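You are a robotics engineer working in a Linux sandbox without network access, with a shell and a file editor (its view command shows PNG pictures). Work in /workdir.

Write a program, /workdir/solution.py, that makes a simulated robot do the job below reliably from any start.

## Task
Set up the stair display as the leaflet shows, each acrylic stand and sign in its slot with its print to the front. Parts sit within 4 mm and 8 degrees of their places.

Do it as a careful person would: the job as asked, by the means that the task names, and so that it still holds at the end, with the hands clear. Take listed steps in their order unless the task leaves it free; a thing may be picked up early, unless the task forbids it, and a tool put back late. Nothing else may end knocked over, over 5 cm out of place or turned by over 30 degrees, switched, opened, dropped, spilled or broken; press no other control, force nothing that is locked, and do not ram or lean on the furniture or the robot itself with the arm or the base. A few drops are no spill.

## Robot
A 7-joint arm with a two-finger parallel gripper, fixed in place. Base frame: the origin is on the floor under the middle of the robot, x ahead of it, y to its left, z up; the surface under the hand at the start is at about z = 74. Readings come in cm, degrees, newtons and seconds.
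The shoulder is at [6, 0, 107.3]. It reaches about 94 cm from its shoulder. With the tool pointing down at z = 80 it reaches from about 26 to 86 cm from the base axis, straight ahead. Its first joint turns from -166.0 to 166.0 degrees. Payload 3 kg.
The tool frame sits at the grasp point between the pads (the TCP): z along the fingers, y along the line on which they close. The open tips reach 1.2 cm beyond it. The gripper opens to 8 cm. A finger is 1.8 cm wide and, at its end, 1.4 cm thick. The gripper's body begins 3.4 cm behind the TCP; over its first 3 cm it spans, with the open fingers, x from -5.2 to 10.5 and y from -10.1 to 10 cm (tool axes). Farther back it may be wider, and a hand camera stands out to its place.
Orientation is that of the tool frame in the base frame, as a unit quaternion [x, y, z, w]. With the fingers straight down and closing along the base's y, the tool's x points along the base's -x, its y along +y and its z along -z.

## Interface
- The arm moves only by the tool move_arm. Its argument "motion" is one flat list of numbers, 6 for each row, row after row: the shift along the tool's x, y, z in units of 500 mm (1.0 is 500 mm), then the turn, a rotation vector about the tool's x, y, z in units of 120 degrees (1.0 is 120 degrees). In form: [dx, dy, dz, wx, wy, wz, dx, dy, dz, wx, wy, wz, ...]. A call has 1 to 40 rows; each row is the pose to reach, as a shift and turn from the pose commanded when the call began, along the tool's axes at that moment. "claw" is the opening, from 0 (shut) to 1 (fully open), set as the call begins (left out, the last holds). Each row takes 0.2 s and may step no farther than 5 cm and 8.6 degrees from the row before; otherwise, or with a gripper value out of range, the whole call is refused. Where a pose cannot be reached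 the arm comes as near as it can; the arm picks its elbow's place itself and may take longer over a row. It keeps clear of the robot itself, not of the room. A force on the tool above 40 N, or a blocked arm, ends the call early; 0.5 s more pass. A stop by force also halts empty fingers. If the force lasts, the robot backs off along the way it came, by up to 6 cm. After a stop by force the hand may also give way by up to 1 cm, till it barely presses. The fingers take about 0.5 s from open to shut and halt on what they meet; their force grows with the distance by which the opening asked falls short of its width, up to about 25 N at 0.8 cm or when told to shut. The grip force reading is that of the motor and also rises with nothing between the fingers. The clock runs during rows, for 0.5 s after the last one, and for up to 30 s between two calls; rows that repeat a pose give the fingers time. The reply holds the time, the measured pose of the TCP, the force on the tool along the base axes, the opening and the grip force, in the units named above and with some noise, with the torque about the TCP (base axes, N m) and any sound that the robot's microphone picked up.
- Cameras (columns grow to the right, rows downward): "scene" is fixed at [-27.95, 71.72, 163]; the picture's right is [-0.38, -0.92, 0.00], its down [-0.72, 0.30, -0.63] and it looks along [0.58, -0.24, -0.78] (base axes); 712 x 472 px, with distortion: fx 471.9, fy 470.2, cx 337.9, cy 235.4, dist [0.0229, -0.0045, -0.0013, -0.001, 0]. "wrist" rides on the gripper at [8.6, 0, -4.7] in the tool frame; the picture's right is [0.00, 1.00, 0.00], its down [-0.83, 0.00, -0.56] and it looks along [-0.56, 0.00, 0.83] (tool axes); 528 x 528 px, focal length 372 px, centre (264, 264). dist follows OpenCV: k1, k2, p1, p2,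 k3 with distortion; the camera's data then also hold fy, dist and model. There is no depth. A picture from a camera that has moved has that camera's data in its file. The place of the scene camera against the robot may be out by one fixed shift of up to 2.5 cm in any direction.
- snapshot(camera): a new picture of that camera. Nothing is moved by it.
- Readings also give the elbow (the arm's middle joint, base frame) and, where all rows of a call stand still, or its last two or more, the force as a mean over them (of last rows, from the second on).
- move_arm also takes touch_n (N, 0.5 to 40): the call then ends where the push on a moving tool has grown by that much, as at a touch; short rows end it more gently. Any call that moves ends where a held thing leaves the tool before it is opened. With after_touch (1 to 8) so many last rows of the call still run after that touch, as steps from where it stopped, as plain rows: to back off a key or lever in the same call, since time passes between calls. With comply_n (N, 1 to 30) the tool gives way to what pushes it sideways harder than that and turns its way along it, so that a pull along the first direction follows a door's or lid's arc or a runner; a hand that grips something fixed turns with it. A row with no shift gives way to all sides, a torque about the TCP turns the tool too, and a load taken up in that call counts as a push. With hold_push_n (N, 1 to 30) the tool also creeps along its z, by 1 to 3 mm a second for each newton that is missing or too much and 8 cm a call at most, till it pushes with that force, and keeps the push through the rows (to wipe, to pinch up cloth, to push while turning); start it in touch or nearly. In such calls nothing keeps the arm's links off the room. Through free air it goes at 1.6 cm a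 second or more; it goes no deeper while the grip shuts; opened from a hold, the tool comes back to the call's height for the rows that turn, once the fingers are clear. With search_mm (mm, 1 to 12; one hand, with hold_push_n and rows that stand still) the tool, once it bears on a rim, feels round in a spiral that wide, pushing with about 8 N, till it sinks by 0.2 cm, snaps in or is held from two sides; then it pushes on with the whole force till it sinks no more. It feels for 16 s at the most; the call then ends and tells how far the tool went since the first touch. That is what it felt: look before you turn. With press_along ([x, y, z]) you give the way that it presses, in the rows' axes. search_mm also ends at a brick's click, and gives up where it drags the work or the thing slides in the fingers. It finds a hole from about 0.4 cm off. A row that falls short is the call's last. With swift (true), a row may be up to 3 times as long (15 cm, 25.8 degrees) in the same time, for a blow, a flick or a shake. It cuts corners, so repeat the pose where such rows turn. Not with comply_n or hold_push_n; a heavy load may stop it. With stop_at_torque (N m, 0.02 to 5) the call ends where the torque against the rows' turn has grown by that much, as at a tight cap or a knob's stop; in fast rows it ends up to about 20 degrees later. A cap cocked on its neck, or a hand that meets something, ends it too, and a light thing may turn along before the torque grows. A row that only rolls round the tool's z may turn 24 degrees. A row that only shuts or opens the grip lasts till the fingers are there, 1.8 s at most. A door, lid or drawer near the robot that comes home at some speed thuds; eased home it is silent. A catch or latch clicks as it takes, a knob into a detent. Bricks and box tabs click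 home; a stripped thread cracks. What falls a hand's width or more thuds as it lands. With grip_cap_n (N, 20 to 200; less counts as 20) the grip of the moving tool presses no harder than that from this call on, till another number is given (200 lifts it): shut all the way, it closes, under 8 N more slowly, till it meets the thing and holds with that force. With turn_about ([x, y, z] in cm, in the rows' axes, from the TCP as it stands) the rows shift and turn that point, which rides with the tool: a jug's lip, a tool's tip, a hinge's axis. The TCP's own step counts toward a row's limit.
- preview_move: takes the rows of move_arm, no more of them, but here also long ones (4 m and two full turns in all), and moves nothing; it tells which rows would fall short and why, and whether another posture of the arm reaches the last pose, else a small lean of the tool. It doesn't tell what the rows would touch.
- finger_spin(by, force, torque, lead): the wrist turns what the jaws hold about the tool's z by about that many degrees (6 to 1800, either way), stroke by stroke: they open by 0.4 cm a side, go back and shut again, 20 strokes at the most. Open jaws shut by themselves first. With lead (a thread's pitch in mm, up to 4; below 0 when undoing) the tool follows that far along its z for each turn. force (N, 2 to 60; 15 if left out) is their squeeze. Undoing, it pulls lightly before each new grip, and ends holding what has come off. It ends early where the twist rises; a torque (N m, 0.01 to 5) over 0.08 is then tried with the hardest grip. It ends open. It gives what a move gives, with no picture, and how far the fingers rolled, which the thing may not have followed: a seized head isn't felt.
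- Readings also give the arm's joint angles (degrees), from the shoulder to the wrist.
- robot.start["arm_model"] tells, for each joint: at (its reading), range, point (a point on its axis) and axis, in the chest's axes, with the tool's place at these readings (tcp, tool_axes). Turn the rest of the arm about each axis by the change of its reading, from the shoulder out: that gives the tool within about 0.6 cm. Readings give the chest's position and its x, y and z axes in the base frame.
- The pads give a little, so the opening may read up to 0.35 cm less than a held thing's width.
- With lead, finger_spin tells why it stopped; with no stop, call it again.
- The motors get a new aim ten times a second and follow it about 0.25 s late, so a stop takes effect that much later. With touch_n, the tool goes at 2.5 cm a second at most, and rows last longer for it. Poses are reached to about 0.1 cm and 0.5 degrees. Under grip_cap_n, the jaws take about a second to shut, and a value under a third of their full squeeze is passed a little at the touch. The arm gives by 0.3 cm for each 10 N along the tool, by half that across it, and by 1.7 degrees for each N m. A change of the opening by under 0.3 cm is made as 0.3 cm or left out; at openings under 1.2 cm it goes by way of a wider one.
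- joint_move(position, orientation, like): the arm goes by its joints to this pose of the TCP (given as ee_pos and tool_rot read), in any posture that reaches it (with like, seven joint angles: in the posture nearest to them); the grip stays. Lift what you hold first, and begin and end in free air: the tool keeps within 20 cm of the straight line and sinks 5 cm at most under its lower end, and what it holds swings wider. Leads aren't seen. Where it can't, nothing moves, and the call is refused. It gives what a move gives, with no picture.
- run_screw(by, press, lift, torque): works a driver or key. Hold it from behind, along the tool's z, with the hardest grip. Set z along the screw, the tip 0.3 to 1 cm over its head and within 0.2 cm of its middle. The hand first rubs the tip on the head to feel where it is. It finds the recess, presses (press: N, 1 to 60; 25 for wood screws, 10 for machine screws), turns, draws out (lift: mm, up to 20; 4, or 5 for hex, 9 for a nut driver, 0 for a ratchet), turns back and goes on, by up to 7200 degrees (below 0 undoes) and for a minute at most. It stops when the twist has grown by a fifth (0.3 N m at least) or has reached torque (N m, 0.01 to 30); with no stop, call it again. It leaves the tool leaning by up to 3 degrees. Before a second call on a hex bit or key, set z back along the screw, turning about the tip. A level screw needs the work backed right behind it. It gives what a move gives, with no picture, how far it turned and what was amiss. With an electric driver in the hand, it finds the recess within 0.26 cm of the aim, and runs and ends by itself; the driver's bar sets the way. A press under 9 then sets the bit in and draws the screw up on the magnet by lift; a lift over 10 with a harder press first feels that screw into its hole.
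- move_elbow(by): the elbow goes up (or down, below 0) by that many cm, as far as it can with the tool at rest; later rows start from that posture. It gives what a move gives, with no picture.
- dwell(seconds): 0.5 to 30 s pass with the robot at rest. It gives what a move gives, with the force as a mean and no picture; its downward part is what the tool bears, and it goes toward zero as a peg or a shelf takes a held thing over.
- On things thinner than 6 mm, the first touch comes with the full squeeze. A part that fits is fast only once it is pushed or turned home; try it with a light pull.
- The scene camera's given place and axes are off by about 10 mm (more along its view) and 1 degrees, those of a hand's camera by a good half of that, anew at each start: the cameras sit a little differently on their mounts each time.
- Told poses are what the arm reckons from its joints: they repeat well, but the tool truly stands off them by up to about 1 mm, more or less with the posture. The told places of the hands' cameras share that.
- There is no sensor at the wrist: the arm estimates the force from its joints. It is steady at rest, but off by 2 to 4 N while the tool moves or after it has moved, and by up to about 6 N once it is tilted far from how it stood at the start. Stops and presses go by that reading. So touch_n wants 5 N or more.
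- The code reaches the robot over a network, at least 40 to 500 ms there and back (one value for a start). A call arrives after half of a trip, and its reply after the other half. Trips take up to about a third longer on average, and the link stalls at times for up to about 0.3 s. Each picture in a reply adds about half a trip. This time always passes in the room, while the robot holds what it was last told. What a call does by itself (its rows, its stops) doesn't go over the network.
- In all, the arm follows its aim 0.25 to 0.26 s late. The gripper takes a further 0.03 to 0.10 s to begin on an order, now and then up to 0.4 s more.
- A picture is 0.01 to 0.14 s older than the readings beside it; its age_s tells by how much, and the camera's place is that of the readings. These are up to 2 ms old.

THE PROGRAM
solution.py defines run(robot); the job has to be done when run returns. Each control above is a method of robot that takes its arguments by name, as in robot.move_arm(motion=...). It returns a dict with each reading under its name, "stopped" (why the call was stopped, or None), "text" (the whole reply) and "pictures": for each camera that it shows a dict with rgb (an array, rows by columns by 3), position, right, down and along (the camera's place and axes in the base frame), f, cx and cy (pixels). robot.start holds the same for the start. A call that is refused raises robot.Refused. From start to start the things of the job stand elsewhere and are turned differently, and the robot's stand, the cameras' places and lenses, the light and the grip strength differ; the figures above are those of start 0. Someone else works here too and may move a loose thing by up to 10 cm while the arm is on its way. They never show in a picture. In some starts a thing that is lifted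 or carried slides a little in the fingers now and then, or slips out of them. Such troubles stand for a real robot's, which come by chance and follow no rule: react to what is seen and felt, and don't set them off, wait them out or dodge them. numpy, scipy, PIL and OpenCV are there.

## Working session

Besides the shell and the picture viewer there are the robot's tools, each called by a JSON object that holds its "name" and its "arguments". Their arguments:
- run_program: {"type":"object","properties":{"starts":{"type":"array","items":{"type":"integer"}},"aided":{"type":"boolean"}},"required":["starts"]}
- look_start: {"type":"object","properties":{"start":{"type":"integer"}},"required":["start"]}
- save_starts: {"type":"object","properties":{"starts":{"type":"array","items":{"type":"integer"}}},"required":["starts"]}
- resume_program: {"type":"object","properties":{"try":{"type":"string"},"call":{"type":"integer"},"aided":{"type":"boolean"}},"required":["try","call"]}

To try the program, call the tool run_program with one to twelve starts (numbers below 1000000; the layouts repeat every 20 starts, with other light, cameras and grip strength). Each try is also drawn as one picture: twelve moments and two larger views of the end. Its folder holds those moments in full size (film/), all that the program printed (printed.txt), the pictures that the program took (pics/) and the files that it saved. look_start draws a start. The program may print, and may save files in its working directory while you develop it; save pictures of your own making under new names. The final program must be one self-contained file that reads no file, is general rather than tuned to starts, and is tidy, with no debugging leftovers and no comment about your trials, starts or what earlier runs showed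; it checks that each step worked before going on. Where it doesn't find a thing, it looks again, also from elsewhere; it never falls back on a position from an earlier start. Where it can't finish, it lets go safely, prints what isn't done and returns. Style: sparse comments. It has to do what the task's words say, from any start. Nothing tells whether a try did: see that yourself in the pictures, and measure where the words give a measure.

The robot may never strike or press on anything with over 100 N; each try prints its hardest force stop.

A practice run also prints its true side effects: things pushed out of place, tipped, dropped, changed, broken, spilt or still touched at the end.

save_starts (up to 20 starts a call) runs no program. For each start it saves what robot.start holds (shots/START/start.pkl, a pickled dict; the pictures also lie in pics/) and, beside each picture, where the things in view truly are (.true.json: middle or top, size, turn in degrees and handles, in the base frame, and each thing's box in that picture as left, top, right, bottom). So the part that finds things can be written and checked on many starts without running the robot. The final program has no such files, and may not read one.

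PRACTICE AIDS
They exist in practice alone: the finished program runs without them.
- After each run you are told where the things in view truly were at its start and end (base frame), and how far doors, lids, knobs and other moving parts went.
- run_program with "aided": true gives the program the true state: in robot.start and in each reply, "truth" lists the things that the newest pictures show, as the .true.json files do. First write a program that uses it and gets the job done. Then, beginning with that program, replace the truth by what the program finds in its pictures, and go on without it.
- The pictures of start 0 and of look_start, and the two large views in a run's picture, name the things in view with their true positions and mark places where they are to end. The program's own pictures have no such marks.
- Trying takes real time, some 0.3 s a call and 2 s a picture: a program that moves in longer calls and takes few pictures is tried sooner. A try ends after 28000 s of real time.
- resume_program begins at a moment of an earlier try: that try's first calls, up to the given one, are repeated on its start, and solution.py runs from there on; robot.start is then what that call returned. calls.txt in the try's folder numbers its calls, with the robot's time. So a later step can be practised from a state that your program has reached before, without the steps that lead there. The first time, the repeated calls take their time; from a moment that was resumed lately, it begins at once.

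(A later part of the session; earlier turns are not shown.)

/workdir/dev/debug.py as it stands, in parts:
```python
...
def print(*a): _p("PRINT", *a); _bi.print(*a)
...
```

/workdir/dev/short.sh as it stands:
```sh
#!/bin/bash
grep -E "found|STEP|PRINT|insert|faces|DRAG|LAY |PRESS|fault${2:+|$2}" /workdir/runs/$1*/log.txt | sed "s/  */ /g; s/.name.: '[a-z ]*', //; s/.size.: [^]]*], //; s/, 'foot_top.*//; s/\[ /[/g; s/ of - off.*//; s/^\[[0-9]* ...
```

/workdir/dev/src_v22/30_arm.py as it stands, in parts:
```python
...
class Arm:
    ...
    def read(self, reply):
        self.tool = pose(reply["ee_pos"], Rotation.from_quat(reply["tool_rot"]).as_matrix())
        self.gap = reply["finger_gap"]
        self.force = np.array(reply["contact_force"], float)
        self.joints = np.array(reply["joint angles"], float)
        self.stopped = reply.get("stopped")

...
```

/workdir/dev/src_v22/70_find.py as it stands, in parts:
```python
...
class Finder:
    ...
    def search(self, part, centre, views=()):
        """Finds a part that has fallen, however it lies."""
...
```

```bash
cd /workdir && sed -n '/STEP shelf/,/STEP cloud/p' runs/031_start801/log.txt | sed 's/  */ /g' | cut -c1-190; python3 dev/shot.py 031_start801 a 18,19,20,21,22,23,26,27 0.75 4
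```

```text
[59 115s p18] STEP shelf c0.1 w4.4 tcp[0.1 0. 0.5] tilt12/12 -> ('step', 0) True rel0.0/0 up0 
[61 120s p19] fit shelf+0 v1 q0.52/0.55 n147 [ 0.03 0.09 -0.07] [ 0. 0. -0.]
[61 120s p19] fit shelf+0 v1 q0.51/0.52 n146 [-0.14 0.11 -0.04] [0. 0. 0.]
[63 123s p20] detect shelf [-0.38 61.43 74.87] [ -0. 0. 143.7]
[65 129s p21] fit shelf+0 v1 q0.89/0.87 n147 [ 0.01 0.08 -0.04] [ 0. -0. 0.]
[69 135s p21] picked gap 4.37 q [ 78. 45. 22. 102. -33. 49. -24.]
[71 139s p22] fit shelf+0 v1 q0.72/0.73 n91 [ 0.47 0.01 -0.07] [0.7 0. 0.6]
[71 139s p22] fit base+2 v1 q0.88/0.95 n43 [-0.01 0.03 -0.01] [-0. 0. 0.1]
[74 143s p23] fit shelf+0 v1 q0.85/0.84 n91 [ 0.01 -0. -0. ] [ 0.2 0.1 -0. ]
[74 143s p23] fit base+2 v1 q0.94/0.93 n68 [-0.01 -0.02 -0.02] [0. 0. 0.]
[76 147s p23] insert True left 0.0 of - off [-0.05 -0.01] [ 0.8 -0.3 4.3]
[79 150s p24] fit base+3 v1 q0.51/0.93 n249 [-0. -0.01 -0.01] [ 0. -0. -0.]
[79 150s p24] fit shelf+0 v1 q0.40/0.39 n160 [ 0.14 -0.02 -0.63] [0.9 2.1 1.3]
[80 150s p24] STEP shelf c0.1 w4.4 tcp[0.1 0. 0.5] tilt12/12 -> ('step', 1) True rel0.0/0 up0 
[82 154s p25] fit shelf+0 v1 q0.60/0.63 n146 [ 0. 0.03 -0.09] [-0. 0. 0.1]
[82 154s p25] fit shelf+0 v1 q0.55/0.55 n146 [-0.19 0.02 -0.05] [-0. 0. 0.1]
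[84 157s p26] detect shelf [ 8.37 64.24 74.86] [ -0. 0. 134.9]
[86 163s p27] fit shelf+0 v1 q0.87/0.85 n146 [-0.02 0.06 -0.06] [-0. -0. 0.1]
[90 169s p27] picked gap 4.34 q [ 73. 48. 20. 95. -30. 52. -26.]
[92 174s p28] fit shelf+0 v1 q0.74/0.74 n72 [-0.01 -0.01 -0.04] [0.8 0.2 0. ]
[92 174s p28] fit base+3 v1 q0.54/0.91 n240 [0.06 0.02 0.03] [ 0. 0. -0.1]
[92 174s p28] fit base+3 v1 q0.54/0.92 n240 [0.08 0.03 0.03] [ 0. 0. -0.1]
[94 177s p29] detect base False
[96 181s p30] detect base False
[98 186s p31] detect base [29.81 47.86 75.93] [ 0. -0. -140.2]
[100 196s p32] fit shelf+0 v1 q0.76/0.74 n72 [ 0. -0. 0.01] [ 0.4 0.1 -0.1]
[100 196s p32] fit base+3 v1 q0.54/0.92 n243 [ 0.08 -0.01 0.03] [ 0. 0. -0.]
[103 200s p33] fit shelf+0 v1 q0.84/0.83 n66 [ 0. -0.01 -0. ] [ 0.2 0.3 -0.2]
[103 200s p33] fit base+3 v1 q0.57/0.93 n202 [-0.03 0.01 0.04] [ 0. -0. 0.]
[105 204s p33] insert True left 0.02 of - off [ 0.01 -0.03] [ 0. -0.6 4.6]
[108 206s p34] fit base+4 v1 q0.52/0.90 n422 [0.06 0.04 0. ] [-0. 0. -0.1]
[108 206s p34] fit shelf+0 v1 q0.84/0.85 n111 [ 0.04 0. -0.07] [ 0.1 -0.3 0.1]
[109 206s p34] STEP shelf c0.5 w4.4 tcp[0.1 0. 0.5] tilt12/12 -> ('step', 2) True rel0.0/0 up0 
[111 211s p35] fit shelf+0 v1 q0.86/0.85 n147 [ 0.04 0.05 -0.14] [0. 0. 0.]
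[115 217s p35] picked gap 4.34 q [ 78. 66. 11. 59. -21. 65. -40.]
[117 221s p36] fit shelf+0 v1 q0.70/0.70 n66 [-0.06 -0. -0.1 ] [ 0.3 -0.1 -0.1]
[117 221s p36] fit base+4 v1 q0.56/0.96 n195 [-0.01 -0.01 0. ] [-0. 0. 0.]
[120 226s p36] insert True left -0.05 of - off [-0.04 -0.03] [0.9 0.2 0.7]
[123 229s p37] fit base+5 v1 q0.65/0.96 n353 [-0. -0.01 0.01] [-0. -0. -0.]
[123 229s p37] fit shelf+0 v1 q0.84/0.84 n110 [ 0.01 0.01 -0.01] [0.3 0.1 0. ]
[124 229s p37] STEP cloud c0.0 w0.5 tcp[0. 4.4 0. ] tilt0/0 -> ('shelf', 2, 0) True rel0.0/0 up0 
```

View /workdir/v/a.png

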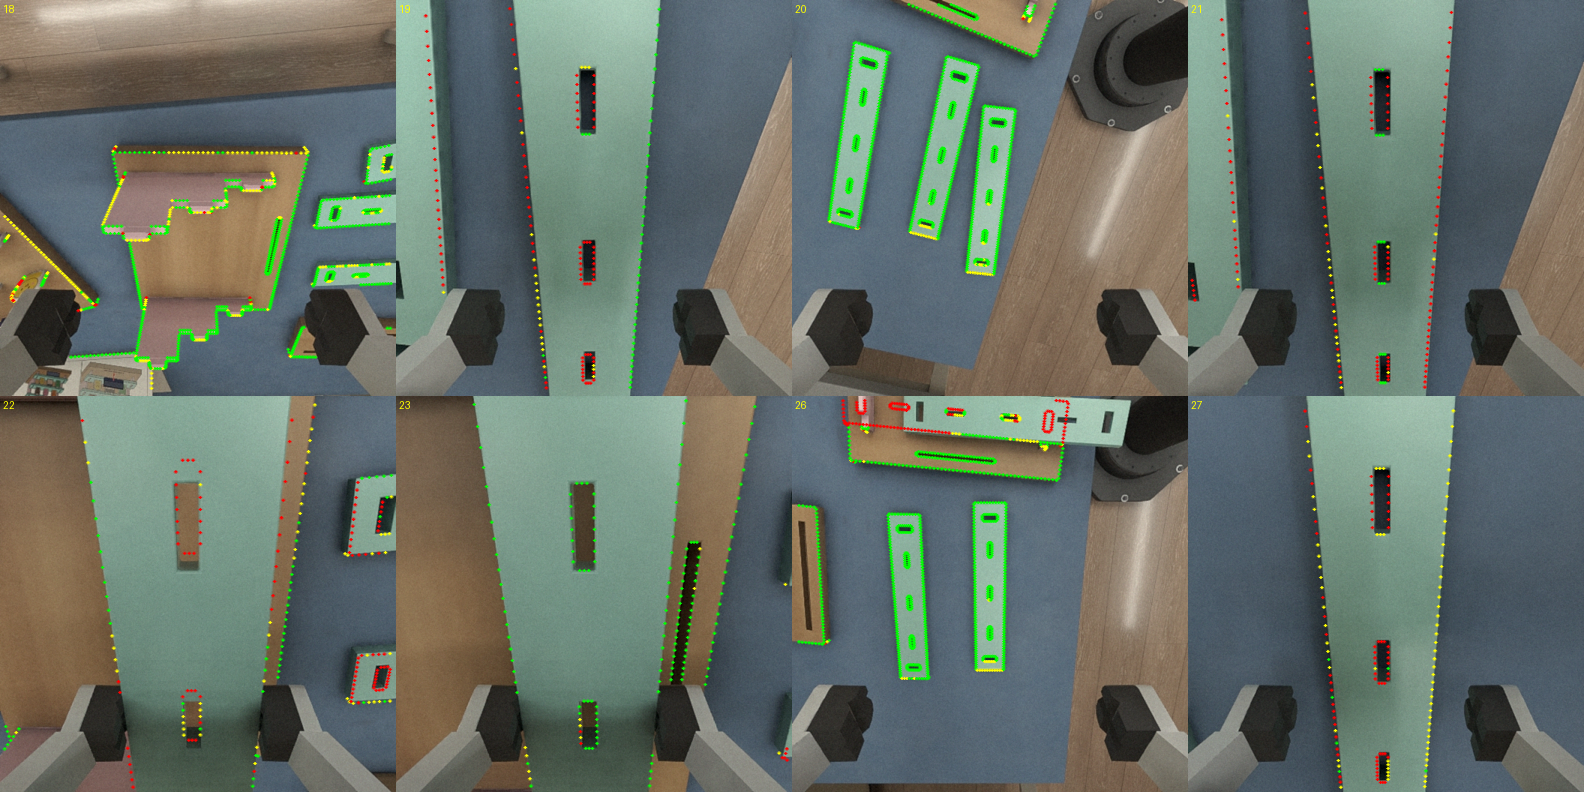

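```bash
cd /workdir && sed -n '/STEP star/,/STEP fish/p' runs/031_start802/log.txt | grep -v "stop:" | sed 's/  */ /g' | cut -c1-150 | head -60; echo; sed -n '/STEP star/,/STEP fish/p' runs/031_start805/log.txt | grep -v "stop:" | sed 's/  */ /g' | cut -c1-150 | head -30
```

```text
[123 222s p32] STEP star c0.2 w0.5 tcp[0. 5. 0.] tilt0/0 -> ('shelf', 2, 1) True rel0.0/0 up0 
[125 226s p33] fit tray+9 v1 q0.80/0.94 n424 [-0.03 0.01 0. ] [ 0. 0. -0.]
[125 226s p33] fit star+0 v1 q0.86/0.85 n64 [-0.03 0. 0.03] [ 0.2 0.1 -0. ]
[129 233s p33] picked gap 0.5 q [ -33. 19. 12. 139. -9. 22. -108.]
[131 237s p34] fit star+0 v1 q0.64/0.66 n70 [0. 0.03 0.02] [-0. 0.3 -0.2]
[131 237s p34] fit base+6 v1 q0.89/0.93 n537 [-0. 0.01 -0.01] [ 0. 0. -0.]
[134 241s p35] fit star+0 v1 q0.73/0.75 n77 [-0.04 0.02 0.39] [ 0.1 6.8 -0. ]
[134 241s p35] fit base+6 v1 q0.84/0.92 n370 [ 0.02 0.02 -0. ] [ 0. 0. -0.1]
[137 246s p35] insert False left 1.33 of - off [-0.07 -0.05] [ 0.2 -0.9 0.9]
[142 252s p35] insert False left 1.34 of - off [-0.13 -0.01] [-0.8 -1.6 0. ]
[147 258s p35] insert False left 1.32 of - off [-0.15 -0. ] [-2. -0.4 -0.1]
[152 265s p35] insert False left 1.36 of - off [-0.16 -0.01] [ 0.1 -1.1 0.6]
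[157 271s p35] insert False left 1.32 of - off [-0.1 -0.01] [-0.6 -1.1 0.2]
[162 277s p35] insert False left 1.35 of - off [-0.15 -0.02] [-0.8 -1. -1.5]
[163 278s p35] PRINT star: it does not go in
[165 284s p36] fit star+0 v1 q0.77/0.81 n67 [ 0.02 -0. 0.01] [ 0. -0.3 0. ]
[165 284s p36] fit tray+8 v1 q0.75/0.93 n324 [0.04 0. 0.02] [ 0. 0. -0.]
[169 289s p36] insert False left 1.3 of - off [-0.15 0.03] [-0.9 0.8 0.9]
[174 296s p36] insert False left 1.3 of - off [-0.09 -0.05] [-1.6 -1.3 -0.2]
[179 302s p36] insert False left 1.24 of - off [-0.12 -0.01] [-0.7 0.6 1. ]
[184 308s p36] insert False left 1.28 of - off [-0.12 -0.07] [-1. -0.3 1.9]
[190 316s p36] insert False left 1.26 of - off [-0.09 0.04] [-2. -0.5 1.5]
[195 322s p36] insert False left 1.24 of - off [-0.09 -0.06] [-0.2 -0.8 1.2]
[196 323s p36] PRINT it does not go in
[198 324s p37] fit star+0 v1 q0.76/0.80 n67 [ 0.05 -0. 0.05] [ 0. -0.6 0. ]
[198 324s p37] fit tray+8 v1 q0.76/0.94 n337 [-0.02 0.01 0. ] [ 0. 0. -0.]
[202 330s p37] insert False left 1.27 of - off [-0.1 -0.05] [-1.4 0.6 0.8]
[207 336s p37] insert False left 1.25 of - off [-0.15 -0.04] [-0.1 0.5 1.2]
[212 342s p37] insert False left 1.25 of - off [-0.15 -0.05] [-0.6 0.1 0. ]
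[217 348s p37] insert False left 1.28 of - off [-0.16 -0.06] [-0.3 -1.4 -0.8]
[222 354s p37] insert False left 1.43 of - off [-0.17 -0.06] [-1.9 -0.7 0.4]
[227 360s p37] insert False left 1.24 of - off [-0.09 -0.02] [-1.3 0.3 0. ]
[228 361s p37] PRINT it does not go in
[230 363s p38] fit star+0 v1 q0.77/0.81 n67 [ 0.04 -0. 0.03] [ 0.1 -0.7 0. ]
[230 363s p38] fit tray+8 v1 q0.77/0.95 n333 [-0. 0. 0.] [ 0. 0. -0.]
[234 369s p38] insert False left 1.26 of - off [-0.1 -0.04] [-2.9 -0.4 1.3]
[239 375s p38] insert False left 1.25 of - off [-0.13 -0.02] [-1.6 1.6 3.8]
[244 382s p38] insert False left 1.23 of - off [-0.12 -0.03] [-1.5 -0.6 1.6]
[249 388s p38] insert False left 1.25 of - off [-0.1 -0.07] [ 0.1 0.1 -0.3]
[254 394s p38] insert False left 1.41 of - off [-0.15 -0.05] [0.8 0.8 1.3]
[259 400s p38] insert False left 1.21 of - off [-0.09 -0.04] [-0.6 0.2 1. ]
[260 401s p38] PRINT it does not go in
[261 401s p38] STEP star c0.0 w0.5 tcp[0. 5. 0.] tilt0/0 -> ('shelf', 2, 1) True rel0.0/0 up0 
[263 408s p39] fit star+0 v1 q0.20/0.16 n120 [-0.64 -0.09 0.01] [0. 0. 0.2]
[263 408s p39] fit star+0 v1 q0.17/0.14 n120 [-0.62 -0.07 0. ] [ 0. -0. 0.9]
[265 412s p40] SEARCH star [ 59.4 -19.3 115.9]
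[271 424s p43] fit base+6 v3 q0.97/0.97 n159 [-0.02 0.02 0.02] [ 0. -0. 0.]
[271 424s p43] fit tray+8 v3 q0.76/0.94 n2221 [-0.03 0.01 0.01] [ 0. -0. 0.]
[271 424s p43] fit rack+0 v3 q0.00/0.00 n0 [0. 0. 0.] [0. 0. 0.]
[271 424s p43] fit star+0 v3 q0.02/0.02 n176 [0. 0.04 0.01] [0. 0. 0.]
[271 424s p43] pose_from star [ 58.5 -31.01 74.33] [-1.70e+02 -5.73e+01 -1.00e-01] 0.93
[277 450s p45] faces star 2 [1.0, 1.0]
[277 450s p45] pose_from star [ 58.5 -31.03 74.28] [-169.8 -57.3 -0.2] 0.92
[277 450s p45] found star [ 58.5 -31.03 74.25] [170.5 57.6 0. ] None []
[277 450s p45] PRINT star: it has been moved
[279 462s p46] fit star+0 v1 q0.07/0.08 n106 [0.01 0.01 0. ] [ 0. -0.1 -0. ]
[279 462s p46] fit tray+8 v1 q0.67/0.79 n215 [0.01 0.06 0.01] [-0. -0. -0.]
[282 467s p46] insert True left -0.15 of - off [0.02 0.01] [-1.3 -1.5 -0.5]
[285 470s p47] fit tray+9 v1 q0.67/0.87 n351 [-0.04 -0.01 -0.02] [-0. 0. 0.]
[285 470s p47] fit star+0 v1 q0.10/0.09 n69 [ 0.03 -0.03 -0.04] [ 0.1 -0.1 -0. ]

[139 285s p38] STEP star c0.1 w0.5 tcp[0. 5. 0.] tilt0/0 -> ('shelf', 2, 1) True rel0.0/0 up0 
[141 290s p39] fit tray+9 v1 q0.76/0.93 n434 [-0.04 -0.01 -0.01] [ 0. -0. 0.1]
[141 290s p39] fit star+0 v1 q0.74/0.73 n64 [-0.02 -0. 0.02] [ 0.4 0.1 -0.1]
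[145 298s p39] picked gap 0.51 q [ 5. 20. 12. 138. -10. 22. -96.]
[147 302s p40] fit star+0 v1 q0.58/0.55 n71 [-0. 0.02 0.04] [ 0.1 0.5 -0.3]
[147 302s p40] fit base+6 v1 q0.91/0.93 n556 [ 0.01 -0.01 -0. ] [ 0. -0. 0.]
[150 307s p41] fit star+0 v1 q0.62/0.62 n77 [-0.06 0.02 0.27] [-0.1 4.8 -0.1]
[150 307s p41] fit base+6 v1 q0.88/0.94 n403 [ 0.01 0.01 -0.01] [ 0. -0. -0.]
[153 312s p41] insert False left 1.26 of - off [-0.01 0.01] [ 1. 1.5 -0.4]
[158 319s p41] insert False left 1.26 of - off [-0.15 -0.02] [2.5 1.4 0.8]
[163 326s p41] insert False left 1.26 of - off [-0.08 -0.02] [ 1.6 0.3 -1.6]
[168 333s p41] insert False left 1.26 of - off [-0.1 0.01] [0.9 1.4 0. ]
[173 340s p41] insert False left 1.27 of - off [-0.1 -0.02] [1.7 0.9 1.2]
[178 347s p41] insert False left 1.4 of - off [-0.13 0.01] [ 1.9 -2.2 1.6]
[179 348s p41] PRINT star: it does not go in
[182 360s p42] fit star+0 v1 q0.37/0.37 n69 [ 0. -0.01 -0.03] [ 0.1 -0.6 0.1]
[182 360s p42] fit tray+8 v1 q0.66/0.88 n244 [ 0.14 0.06 -0.01] [-0. 0. -0.]
[186 367s p42] insert False left 1.21 of - off [-0.1 0.06] [-0.8 -1.6 2.2]
[191 374s p42] insert False left 1.19 of - off [-0.07 0.01] [-0.4 0.1 3.1]
[196 381s p42] insert False left 1.09 of - off [-0.11 0.01] [-0.3 1.5 3.5]
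[200 385s p43] fit star+0 v1 q0.36/0.38 n77 [0. 0.01 0.05] [-0.1 0.7 -0.2]
[200 385s p43] fit tray+8 v1 q0.62/0.81 n204 [0.02 0. 0.01] [-0. 0. 0.]
[203 390s p43] insert False left 1.22 of - off [-0.11 0.08] [ 1.3 -0.2 -0.2]
[208 397s p43] insert False left 1.22 of - off [-0.17 0.05] [0. 0.3 0.3]
[213 404s p43] insert False left 1.2 of - off [-0.1 -0.02] [0.3 1.8 1.5]
[214 405s p43] PRINT it does not go in
[216 407s p44] fit star+0 v1 q0.41/0.39 n67 [ 0.01 -0.02 -0.22] [ 0.2 -2.9 0.2]
[216 407s p44] fit tray+8 v1 q0.65/0.86 n235 [-0.02 -0. 0.01] [-0. -0. -0.]
[220 415s p44] insert False left 0.82 of - off [0.03 0.03] [ 0.8 -1.3 0.2]
[224 418s p45] fit star+0 v1 q0.40/0.37 n67 [ 0. -0. 0.] [ 0.1 -0.1 -0. ]
```

```bash
cd /workdir && cat > dev/t37.py <<'E'
import glob,re,collections,numpy as np
Q=collections.defaultdict(list)
for f in sorted(glob.glob('runs/0[23]*/log.txt')):
    L=open(f).read().split('\n')
    for i,l in enumerate(L):
        if 'insert True' in l:
            for j in range(i+1,min(i+5,len(L))):
                m=re.search(r'fit ([a-z ]+)\+0 v\d q([\d.]+)/\S+ n(\d+) \[([^]]*)\] \[([^]]*)\]',L[j])
                if m and m[1] not in('base','tray','rack'):
                    n=m[1] if m[1] in('shelf','side panel','name plate') else 'stand'
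                    Q[n].append((float(m[2]),int(m[3]),f[5:-8],L[j].split(']')[0].split()[-1],m[1],m[4],m[5])); break
for n,v in Q.items():
    q=np.array([a[0] for a in v]); print(n,len(q),np.percentile(q,[1,3,10,25,50,90]).round(2),'count',np.percentile([a[1] for a in v],[1,10,50]))
    for a in sorted(v)[:7]: print('   ',re.sub(' +',' ',str(a)))
E
python3 dev/t37.py
```

```text
stand 303 [0.1  0.57 0.64 0.7  0.77 0.85] count [47. 52. 69.]
    (0.05, 79, '031_start801', 'p64', 'frog', ' 0.01 -0.01 0. ', '-0. 0. 0.')
    (0.05, 82, '031_start801', 'p422', 'frog', ' 0.01 0.01 -0.01', '-0.1 0. 0. ')
    (0.06, 83, '031_start801', 'p384', 'frog', '-0.02 0.01 0.02', '-0. -0.1 0. ')
    (0.1, 69, '031_start802', 'p47', 'star', ' 0.03 -0.03 -0.04', ' 0.1 -0.1 -0. ')
    (0.1, 80, '031_start801', 'p451', 'frog', '-0. -0.01 0. ', ' 0.1 -0. 0. ')
    (0.11, 88, '031_start802', 'p60', 'star', '-0.01 -0.02 0.09', '0. 0.1 0. ')
    (0.5, 68, '031_start805', 'p47', 'star', '-0.03 0.03 0.05', '0.3 0.1 0.2')
shelf 88 [0.75 0.82 0.85 0.87 0.9  0.95] count [ 85.74 102.   121.5 ]
    (0.4, 160, '031_start801', 'p24', 'shelf', ' 0.14 -0.02 -0.63', '0.9 2.1 1.3')
    (0.8, 102, '027_start730', 'p51', 'shelf', ' 0. 0.01 -0.01', ' 0.1 0. -0. ')
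    (0.81, 111, '031_start808', 'p30', 'shelf', ' 0.04 -0.01 -0.06', '-0.1 -0.2 0. ')
    (0.83, 112, '031_start805', 'p35', 'shelf', '0.01 0. 0.01', ' 0.2 0.2 -0.1')
    (0.83, 119, '031_start802', 'p29', 'shelf', ' 0. -0.03 0.01', ' 0.1 -0.1 -0.2')
    (0.84, 92, '026_start709', 'p29', 'shelf', ' 0. -0.01 0. ', '-0.1 0.2 -0.1')
    (0.84, 110, '031_start801', 'p37', 'shelf', ' 0.01 0.01 -0.01', '0.3 0.1 0. ')
side panel 95 [0.75 0.78 0.8  0.84 0.87 0.91] count [152. 153. 153.]
    (0.75, 153, '026_start704', 'p19', 'side panel', ' 0. 0.02 -0. ', '-0. -0. -0.')
    (0.75, 153, '026_start709', 'p17', 'side panel', '-0.01 -0.01 -0.01', '-0.1 0.1 -0.1')
    (0.76, 153, '027_start730', 'p34', 'side panel', '-0. 0. -0.', ' 0.2 0.3 -0.1')
    (0.78, 153, '026_start712', 'p14', 'side panel', ' 0. -0.01 -0.02', ' 0.2 0.2 -0.1')
    (0.78, 153, '027_start730', 'p30', 'side panel', '-0. -0.02 0. ', ' 0.1 0.2 -0. ')
    (0.79, 152, '031_start808', 'p14', 'side panel', '-0. 0.01 -0.02', ' 0.1 -0. -0. ')
    (0.79, 153, '026_start709', 'p21', 'side panel', '-0.01 0. -0.02', '-0. 0.1 0. ')
name plate 35 [0.42 0.49 0.5  0.55 0.61 0.72] count [64.22 88.4  97.  ]
    (0.38, 97, '027_start730', 'p113', 'name plate', '0.01 0.01 0.03', ' 0. -0.2 -0. ')
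    (0.49, 102, '026_start712', 'p75', 'name plate', '-0.02 -0. 0.01', '-0. -0.3 -0. ')
    (0.5, 53, '030_start743', 'p76', 'name plate', ' 0. -0.02 0.03', '-0.3 -0. -0. ')
    (0.5, 108, '030_start740', 'p20', 'name plate', ' 0. -0. 0.01', '-0.2 -0.1 -0. ')
    (0.51, 97, '026_start704', 'p76', 'name plate', '-0.01 0.03 0.03', '-0.3 0.2 0.2')
    (0.51, 106, '027_start735', 'p84', 'name plate', '-0.01 0.02 0.03', '-0.2 0.2 0.1')
    (0.53, 97, '026_start709', 'p74', 'name plate', '-0.01 -0.01 0.01', '0. 0.1 0. ')
```

```bash
cd /workdir && cat dev/shot.py; python3 dev/shot.py 031_start802 a 34,35,36 2.2 3 150,270,380,528; python3 dev/shot.py 031_start802 raw 34,35,36 2.2 3 150,270,380,528; python3 -c "
import cv2,numpy as np
cv2.imwrite('v/b.png',np.vstack([cv2.imread('v/a.png'),cv2.imread('v/raw.png')]))"
```

```text
# python3 dev/shot.py run out idx,idx [scale] [cols] [crop x0,y0,x1,y1]
exec(open('/workdir/dev/tv.py').read())
def restore(s):
    pic=dict(s['pic'],rgb=cv2.imdecode(s['pic']['rgb'],1)); v=View(pic,s['mount'],s['balance']); v.tool=s['tool']; v.bearing=0
    v.hand=[Body("finger", FINGER, ("black",), v.tool @ turn(Z, a) @ shift(0, s['gap'] / 2, 0)) for a in (0, 180)]
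    w=World()
    for b,T in zip(w.bodies,s['poses']): b.T=T
    for p,st in zip(w.parts,s['seats']):
        if st:
            slot=st[0]; k=slot if slot is None or isinstance(slot,str) else slot[0]
            host={'groove':w.base,'step':w.base,'front':w.base,'tray':w.tray,'rack':w.rack,None:None}.get(k) if k!='shelf' else w.holder(('step',slot[1]))
            p.seat=Seat(slot,st[1],host,st[2],1.0); p.host=host
    return v,w
def shots(run): return pickle.load(open(glob.glob(f'/workdir/runs/{run}*/shots.pkl')[0],'rb'))
if sys.argv[0].endswith('shot.py'):
    S=shots(sys.argv[1]); idx=[int(i) for i in sys.argv[3].split(',')]
    sc=float(sys.argv[4]) if len(sys.argv)>4 else 1; cols=int(sys.argv[5]) if len(sys.argv)>5 else 2
    ims=[]
    for i in idx:
        v,w=restore(S[i-1]); im=overlay(v,w.known() if not sys.argv[2].startswith('raw') else [],scale=sc)
        if len(sys.argv)>6:
            x0,y0,x1,y1=[int(float(a)*sc) for a in sys.argv[6].split(',')]; im=im[y0:y1,x0:x1]
        ims.append(im)
    mont(ims,'/workdir/v/'+sys.argv[2]+'.png',cols,1,idx)
```

View /workdir/v/b.png

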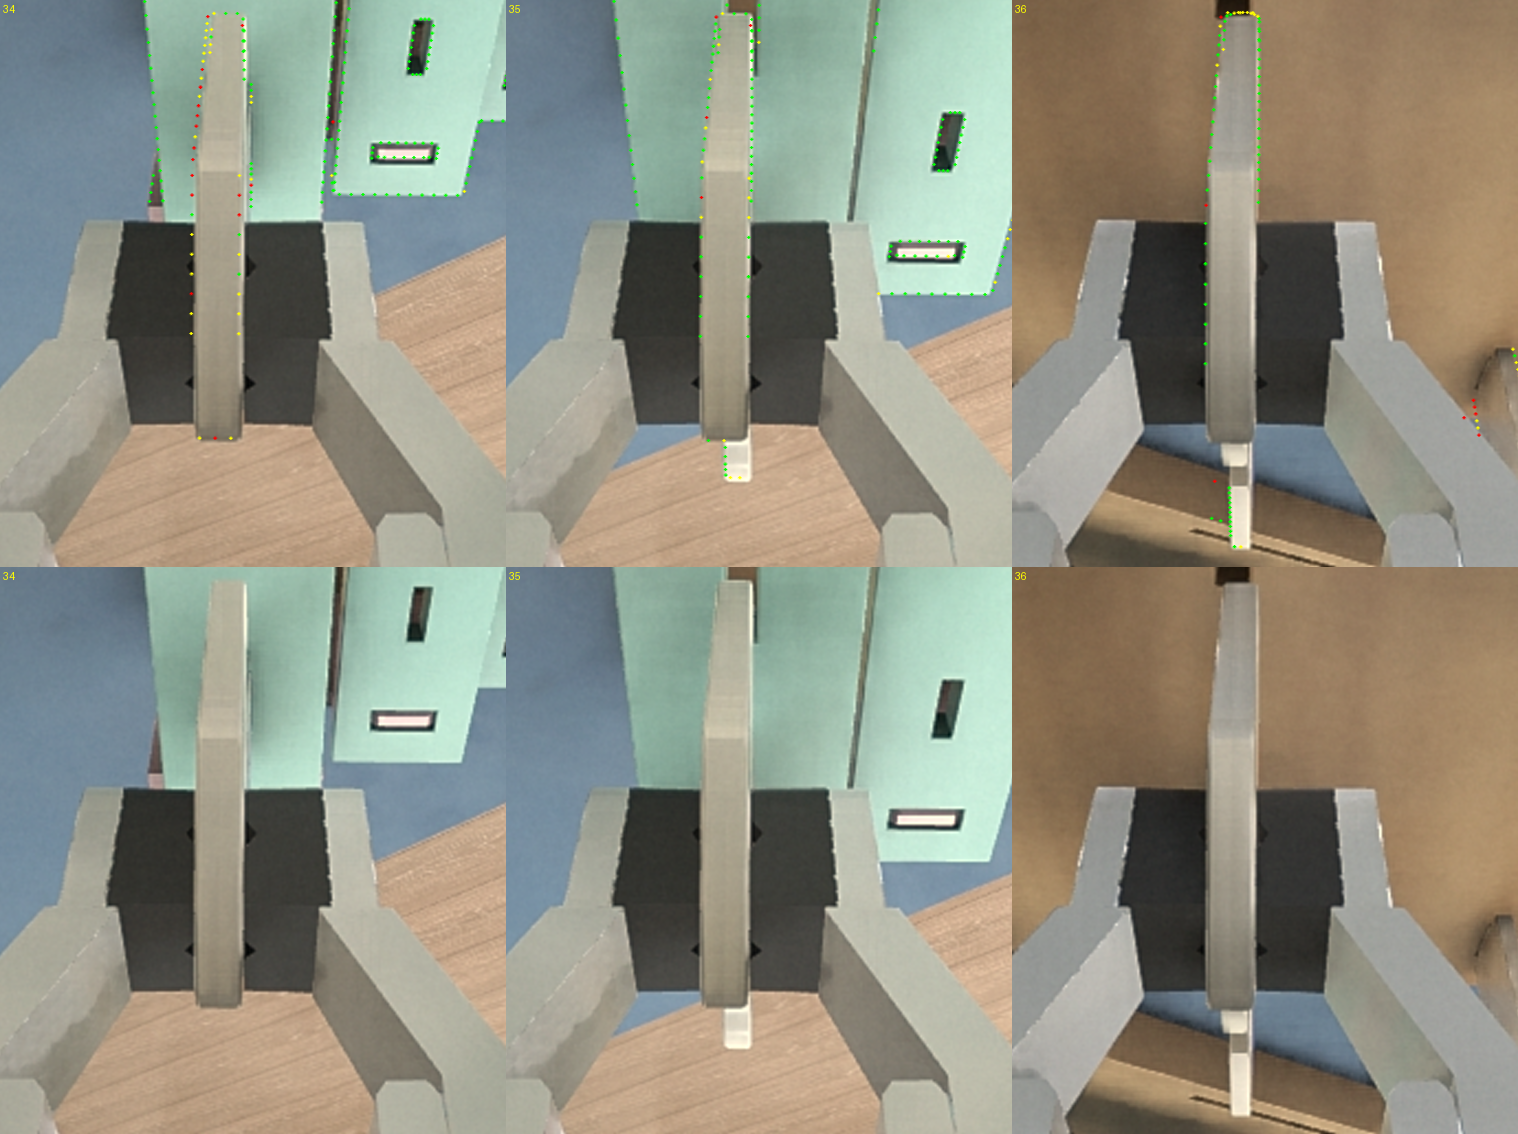

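```bash
cd /workdir && cat > dev/t38.py <<'E'
import glob,re,collections,numpy as np
N=collections.Counter()
for f in sorted(glob.glob('runs/0*/log.txt')):
    L=open(f).read().split('\n'); held=None; tr=None; miss=False
    for i,l in enumerate(L):
        if 'STEP' in l: m=re.search(r'STEP ([a-z ]+) c\S+ w(\S+)',l); name,wd=m[1],m[2]; held=None; miss=False
        if 'picked gap' in l: held=name
        if 'insert True' in l or 'PRINT' in l or 'LAY' in l: held=None
        if 'insert False' in l: miss=True
        if 'truth-est' in l: tr=re.sub(' +',' ',l.split('truth-est')[1]); continue
        m=re.search(r'fit ([a-z ]+)\+0 v\d q([\d.]+)/\S+ n(\d+) \[([^]]*)\] \[([^]]*)\]',l)
        if m and m[1]==held:
            d=np.array(m[4].split(),float); w=np.array(m[5].split(),float); k=held if held in('shelf','side panel','name plate') else 'stand'; N[k]+=1
            big=tr and np.linalg.norm(np.array(tr.split('[')[1].split(']')[0].split(),float))>.3
            if k in('stand','name plate') and (abs(d).max()>.14 or abs(w[1])>1.8 or big):
                nxt=next((x for x in L[i:] if 'insert' in x),'')
                print(f[5:8],f[14:-8],l.split(']')[0].split()[-1],held,wd,'q',m[2],d[[0,2]],w[1],'miss'*miss,'T',tr,'->',' '.join(nxt.split()[4:7:2]))
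        tr=None
print(N)
E
python3 dev/t38.py | tail -50; ls runs/*/shots.pkl | wc -l;  ls runs/*/log.txt | wc -l
```

```text
031 801 p233 price 4.8 q 0.44 [-0.14  0.43] -1.5 miss T None -> False 0.57
031 801 p234 price 4.8 q 0.34 [-0.15  0.48] -3.3 miss T None -> False 0.57
031 801 p249 price 4.8 q 0.78 [-0.17  0.6 ] -8.3 miss T None -> False 0.56
031 801 p250 price 4.8 q 0.79 [-0.2   0.55] -8.3 miss T None -> False 0.56
031 801 p251 price 4.8 q 0.80 [-0.2   0.59] -7.5 miss T None -> False 0.56
031 801 p252 price 4.8 q 0.80 [-0.2   0.58] -7.8 miss T None -> False 0.56
031 801 p266 price 4.8 q 0.40 [-0.06  0.5 ] -2.1 miss T None -> False 0.55
031 801 p267 price 4.8 q 0.32 [0.01 0.46] -4.7 miss T None -> False 0.55
031 801 p280 price 4.8 q 0.47 [-0.17  0.41] -1.3 miss T None -> False 0.78
031 801 p281 price 4.8 q 0.43 [-0.25  0.45] -3.7 miss T None -> False 0.78
031 801 p295 price 4.8 q 0.46 [ 0.17 -0.01] 0.7  T None -> False 0.78
031 801 p306 price 4.8 q 0.49 [-0.21  0.28] -2.1 miss T None -> False 0.79
031 801 p307 price 4.8 q 0.63 [-0.32  0.35] -8.2 miss T None -> False 0.79
031 801 p308 price 4.8 q 0.54 [-0.21  0.59] -4.1 miss T None -> False 0.79
031 801 p320 price 4.8 q 0.44 [ 0.15 -0.02] 0.6  T None -> False 0.79
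031 801 p331 price 4.8 q 0.40 [0.02 0.41] -2.9 miss T None -> True 0.0
031 801 p332 price 4.8 q 0.33 [0.04 0.46] -4.4 miss T None -> True 0.0
031 802 p35 star 0.5 q 0.73 [-0.04  0.39] 6.8  T None -> False 1.33
031 802 p58 star 4.6 q 0.11 [-0.04  0.05] -5.2  T None -> True 0.23
031 802 p59 star 4.6 q 0.12 [-0.02  0.05] -5.3  T None -> True 0.23
031 802 p79 cat 0.5 q 0.75 [0.02 0.27] -0.0  T None -> True 0.07
031 803 p31 cloud 0.5 q 0.74 [ 0.28 -0.09] 4.6  T None -> True 0.08
031 803 p34 star 0.5 q 0.67 [0.01 0.15] 0.5  T None -> True 0.1
031 804 p35 cloud 0.5 q 0.70 [0.  0.1] 2.2  T None -> True 0.12
031 804 p42 fish 0.5 q 0.62 [0.   0.03] 2.5  T None -> True 0.15
031 804 p46 cat 0.5 q 0.80 [-0.22  0.12] -2.5  T None -> True 0.14
031 804 p58 frog 4.1 q 0.83 [0.06 0.02] 2.5  T None -> True 0.05
031 805 p37 cloud 0.5 q 0.67 [ 0.13 -0.02] 3.9  T None -> True 0.12
031 805 p41 star 0.5 q 0.62 [-0.06  0.27] 4.8  T None -> False 1.26
031 805 p54 fish 0.5 q 0.54 [0.1  0.12] 3.5  T None -> True 0.17
031 805 p72 rabbit 4.1 q 0.14 [ 0.04 -0.01] 2.1  T None -> False 1.14
031 805 p74 rabbit 4.1 q 0.14 [ 0.04 -0.01] 2.3  T None -> False 1.14
031 805 p75 rabbit 4.1 q 0.11 [ 0.04 -0.  ] 2.7  T None -> False 1.14
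031 805 p76 rabbit 4.1 q 0.12 [ 0.03 -0.02] 2.4 miss T None -> False 1.1
031 805 p81 rabbit 4.1 q 0.35 [0.17 0.  ] -1.6  T None -> False 0.99
031 805 p98 frog 4.1 q 0.68 [0.02 0.1 ] 1.9  T None -> True 0.09
031 805 p106 price 4.8 q 0.68 [-0.11  0.02] -2.5  T None -> False 0.99
031 805 p113 name plate 0.5 q 0.63 [-0.   -0.55] -0.5  T None -> False 0.55
031 806 p34 star 0.5 q 0.61 [-0.01 -0.03] 3.0  T None -> True 0.06
031 806 p54 frog 4.1 q 0.74 [0.06 0.02] 2.8  T None -> True 0.09
031 807 p37 star 0.5 q 0.65 [-0.01  0.15] 2.0  T None -> True 0.16
031 807 p46 cat 0.5 q 0.72 [-0.37  0.01] -5.9  T None -> True 0.02
031 807 p69 name plate 0.5 q 0.75 [-0.05 -0.29] -0.5  T None -> False 0.43
031 808 p41 fish 0.5 q 0.57 [-0.04  0.01] 2.3  T None -> True 0.12
031 808 p57 frog 4.1 q 0.70 [0.06 0.06] 3.1  T None -> True 0.08
031 809 p47 rabbit 0.5 q 0.72 [ 0.   -0.31] -1.4  T None -> True 0.04
031 809 p58 bird 0.5 q 0.57 [-0.02  0.26] 2.6  T None -> True 0.01
031 809 p59 bird 0.5 q 0.65 [ 0.03 -0.22] -2.2  T None -> True 0.01
031 809 p66 name plate 0.5 q 0.71 [ 0.03 -0.45] 0.6  T None -> True 0.23
Counter({'stand': 1267, 'shelf': 344, 'side panel': 273, 'name plate': 210})
93
89
```

```bash
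cd /workdir && python3 dev/t38.py | grep -v "T None" | grep -v miss | grep -v "^02[789]" | awk '$5=="0.5"||$6=="0.5"' | sed 's/  */ /g' | cut -c1-110 | tail -70
```

```text
011 2 p37 cloud 0.5 q 0.65 [-0.02 0.16] 0.4 T [-0.01 -0.17 0.12] tilt 0 -> True 0.11
011 2 p48 cat 0.5 q 0.71 [-0.06 0.25] 1.1 T [-0.08 -0.1 -0.02] tilt 0 -> False 1.3
011 2 p49 cat 0.5 q 0.72 [-0.02 0.03] 0.2 T [-0.2 0.04 -0.27] tilt 1 -> False 1.3
011 2 p56 bear 0.5 q 0.80 [-0.05 0.19] 0.4 T [-0.08 -0.1 0.06] tilt 4 -> True 0.02
012 0 p54 cat 0.5 q 0.69 [-0. -0.29] 0.2 T [ 0.12 -0.04 -0.27] tilt 0 -> True 0.02
012 30 p66 name plate 0.5 q 0.65 [-0.03 -0.36] 0.7 T [-0.11 0.09 -0.49] tilt 10 -> True 0.07
012 30 p99 name plate 0.5 q 0.55 [0.07 0.07] -0.3 T [0.06 0.03 0.46] tilt 12 -> True 0.09
012 30 p100 name plate 0.5 q 0.50 [-0.01 0.01] -0.3 T [ 0.08 -0.05 0.34] tilt 11 -> True 0.09
012 30 p115 name plate 0.5 q 0.62 [0.05 0.72] -5.9 T [0.12 0.37 0.59] tilt 12 -> False 0.6
013 43 p37 fish 0.5 q 0.69 [-0.03 0.12] 3.5 T [ 0.08 -0.1 -0.07] tilt 0 -> False 1.05
013 54 p73 cat 0.5 q 0.72 [-0.23 -0.02] -4.0 T [ 0.03 0.11 -0.02] tilt 0 -> True 0.02
013 54 p81 bear 0.5 q 0.71 [-0. -0.48] -1.7 T [ 0.05 -0. -0.38] tilt 2 -> True -0.01
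017 54 p44 cloud 0.5 q 0.72 [0.04 0.1 ] 4.4 T [-0.05 0.05 0.08] tilt 0 -> True 0.25
017 54 p55 cat 0.5 q 0.67 [ 0.01 -0.42] -0.2 T [ 0.03 -0.01 -0.32] tilt 0 -> True -0.01
018 66 p66 name plate 0.5 q 0.67 [ 0.02 -0.32] 0.0 T [-0.11 0.05 -0.34] tilt 5 -> True 0.06
018 70 p66 name plate 0.5 q 0.53 [-0.05 -0.06] -1.4 T [-0.03 0.02 -0.52] tilt 5 -> False 0.79
018 70 p67 name plate 0.5 q 0.58 [-0.06 -0.05] -1.5 T [-0.01 -0.03 -0.57] tilt 6 -> False 0.79
018 73 p32 cloud 0.5 q 0.67 [ 0.17 -0.03] 4.4 T [ 0.08 0.01 -0.02] tilt 0 -> True 0.08
018 73 p60 bird 0.5 q 0.73 [ 0.15 -0.09] 1.8 T [ 0.05 -0.01 -0.05] tilt 4 -> False 0.43
019 81 p56 star 0.5 q 0.78 [ 0.02 -0.13] -2.2 T [ 0.03 0.06 -0.06] tilt 0 -> True -0.09
019 81 p206 name plate 0.5 q 0.64 [-0.08 -0.05] 0.4 T [ 0.04 0.06 -0.35] tilt 5 -> False 1.04
019 81 p207 name plate 0.5 q 0.65 [-0.05 -0.03] -1.7 T [ 0.1 0.15 -0.32] tilt 5 -> False 1.04
026 702 p46 rabbit 0.5 q 0.65 [-0.25 0.18] -2.3 T [0. 0.12 0.11] tilt 0 -> True 0.02
026 703 p42 cat 0.5 q 0.72 [ 0.02 -0. ] -1.3 T [ 0.09 -0.11 -0.35] tilt 3 -> True -0.02
026 703 p43 cat 0.5 q 0.73 [-0. -0.46] -2.6 T [ 0.13 -0.04 -0.48] tilt 4 -> True -0.02
026 703 p87 name plate 0.5 q 0.73 [-0.17 -0.3 ] -1.7 T [-0.06 -0.08 -0.48] tilt 6 -> True 0.1
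026 704 p43 fish 0.5 q 0.58 [0. 0.16] 3.3 T [-0.01 0.06 -0. ] tilt 1 -> True 0.29
026 707 p31 cloud 0.5 q 0.74 [-0. 0.15] 2.4 T [ 0.01 0.02 -0.07] tilt 0 -> True 0.2
026 707 p38 fish 0.5 q 0.70 [0.01 0.17] 1.8 T [-0. -0.02 0.04] tilt 0 -> True 0.17
026 707 p42 cat 0.5 q 0.64 [ 0.01 -0.16] -1.8 T [ 0.03 0. -0. ] tilt 0 -> True 0.04
026 718 p38 star 0.5 q 0.55 [ 0.25 -0.06] 4.8 T [-0.03 0.01 -0.04] tilt 0 -> True 0.09
026 718 p42 fish 0.5 q 0.58 [-0.02 0.09] 2.8 T [-0.01 0.04 -0.01] tilt 1 -> True 0.19
```

```bash
cd /workdir && dev/short.sh 031_start802 | sed -n '/p4[5-9]\]/,/p7[0-9]\]/p' | head -20; dev/short.sh 031_start805 | sed -n '/STEP rabbit/,/STEP bear/p'; python3 dev/shot.py 031_start802 a 57,58,60 1.5 3 100,180,430,528; cp v/a.png v/c.png; python3 dev/shot.py 031_start805 a 71,72,81 1.5 3 100,180,430,528; python3 -c "
import cv2,numpy as np
cv2.imwrite('v/b.png',np.vstack([cv2.imread('v/c.png'),cv2.imread('v/a.png')]))"
```

```text
p45] faces star 2 [1.0, 1.0]
p45] found star [58.5 -31.03 74.25] [170.5 57.6 0. ] None []
p45] PRINT star: it has been moved
p46] insert True left -0.15
p47] fault star lost
p48] fault star lost
p53] faces star 2 [1.0, 1.0]
p53] found star [58.51 -31.02 74.25] [170.5 57.7 0. ] None []
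p53] PRINT it did not stay in its slot
p53] STEP star c8.8 w4.6 tcp[0. 4.6 -1.3] tilt45/45 -> (shelf, 2, 1) True rel0.4/0 up0 
p59] insert True left 0.23
p60] fault star lost
p61] fault star lost
p67] faces star 2 [1.0, 0.0, 1.0]
p67] found star [65.44 20.9 88.61] [101.8 -14.3 -45.3] None []
p67] PRINT star: it did not stay in its slot
p67] STEP star c0.2 w0.5 tcp[-0.3 4.7 0. ] tilt12/15 -> (shelf, 2, 1) True rel0.0/0 up2 
p70] insert True left 0.14
p60] STEP rabbit c1.8 w0.5 tcp[0.7 6.2 0. ] tilt15/15 -> (shelf, 1, 1) True rel0.4/0 up0 
p61] PRINT rabbit: the rabbit slipped out of the fingers
p67] faces rabbit 2 [1.0, 0.0, 1.0]
p67] found rabbit [63.77 38.11 75.32] [125.5 -102.1 48.1] None []
p67] STEP rabbit c2.8 w6.5 tcp[0.4 3.2 -1.2] tilt24/45 -> None False rel0.0/0 up0 rough
p68] LAY [67.76 -5. 74.61] [-122. -122. -10.7]
p70] LAY done
p70] STEP rabbit c18.2 w4.1 tcp[0. 3.8 -1.3] tilt35/55 -> (shelf, 1, 2) False rel0.0/0 up0 
p75] insert False left 1.14
p75] insert False left 1.11
p75] insert False left 1.11
p75] insert False left 1.13
p75] insert False left 1.09
p76] insert False left 1.1
p76] PRINT rabbit: it does not go in
p76] LAY [9.29 54.71 74.25] [-68.9 166.3 0. ]
p78] LAY done
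p79] STEP rabbit c18.0 w4.1 tcp[0. 4. -1.3] tilt50/40 -> (shelf, 1, 2) False rel0.0/0 up0 
p82] insert False left 0.99
p83] insert False left 1.02
p84] insert True left 0.01
p88] faces rabbit 0 [1.0, 0.0, 1.0]
p88] STEP rabbit c2.0 w0.5 tcp[0.7 6.2 0. ] tilt15/15 -> (shelf, 1, 1) True rel0.4/0 up0 
p91] insert True left 0.04
p92] STEP bear c2.5 w0.5 tcp[0.5 5.6 0. ] tilt15/15 -> (shelf, 1, 2) True rel0.4/0 up0 
```

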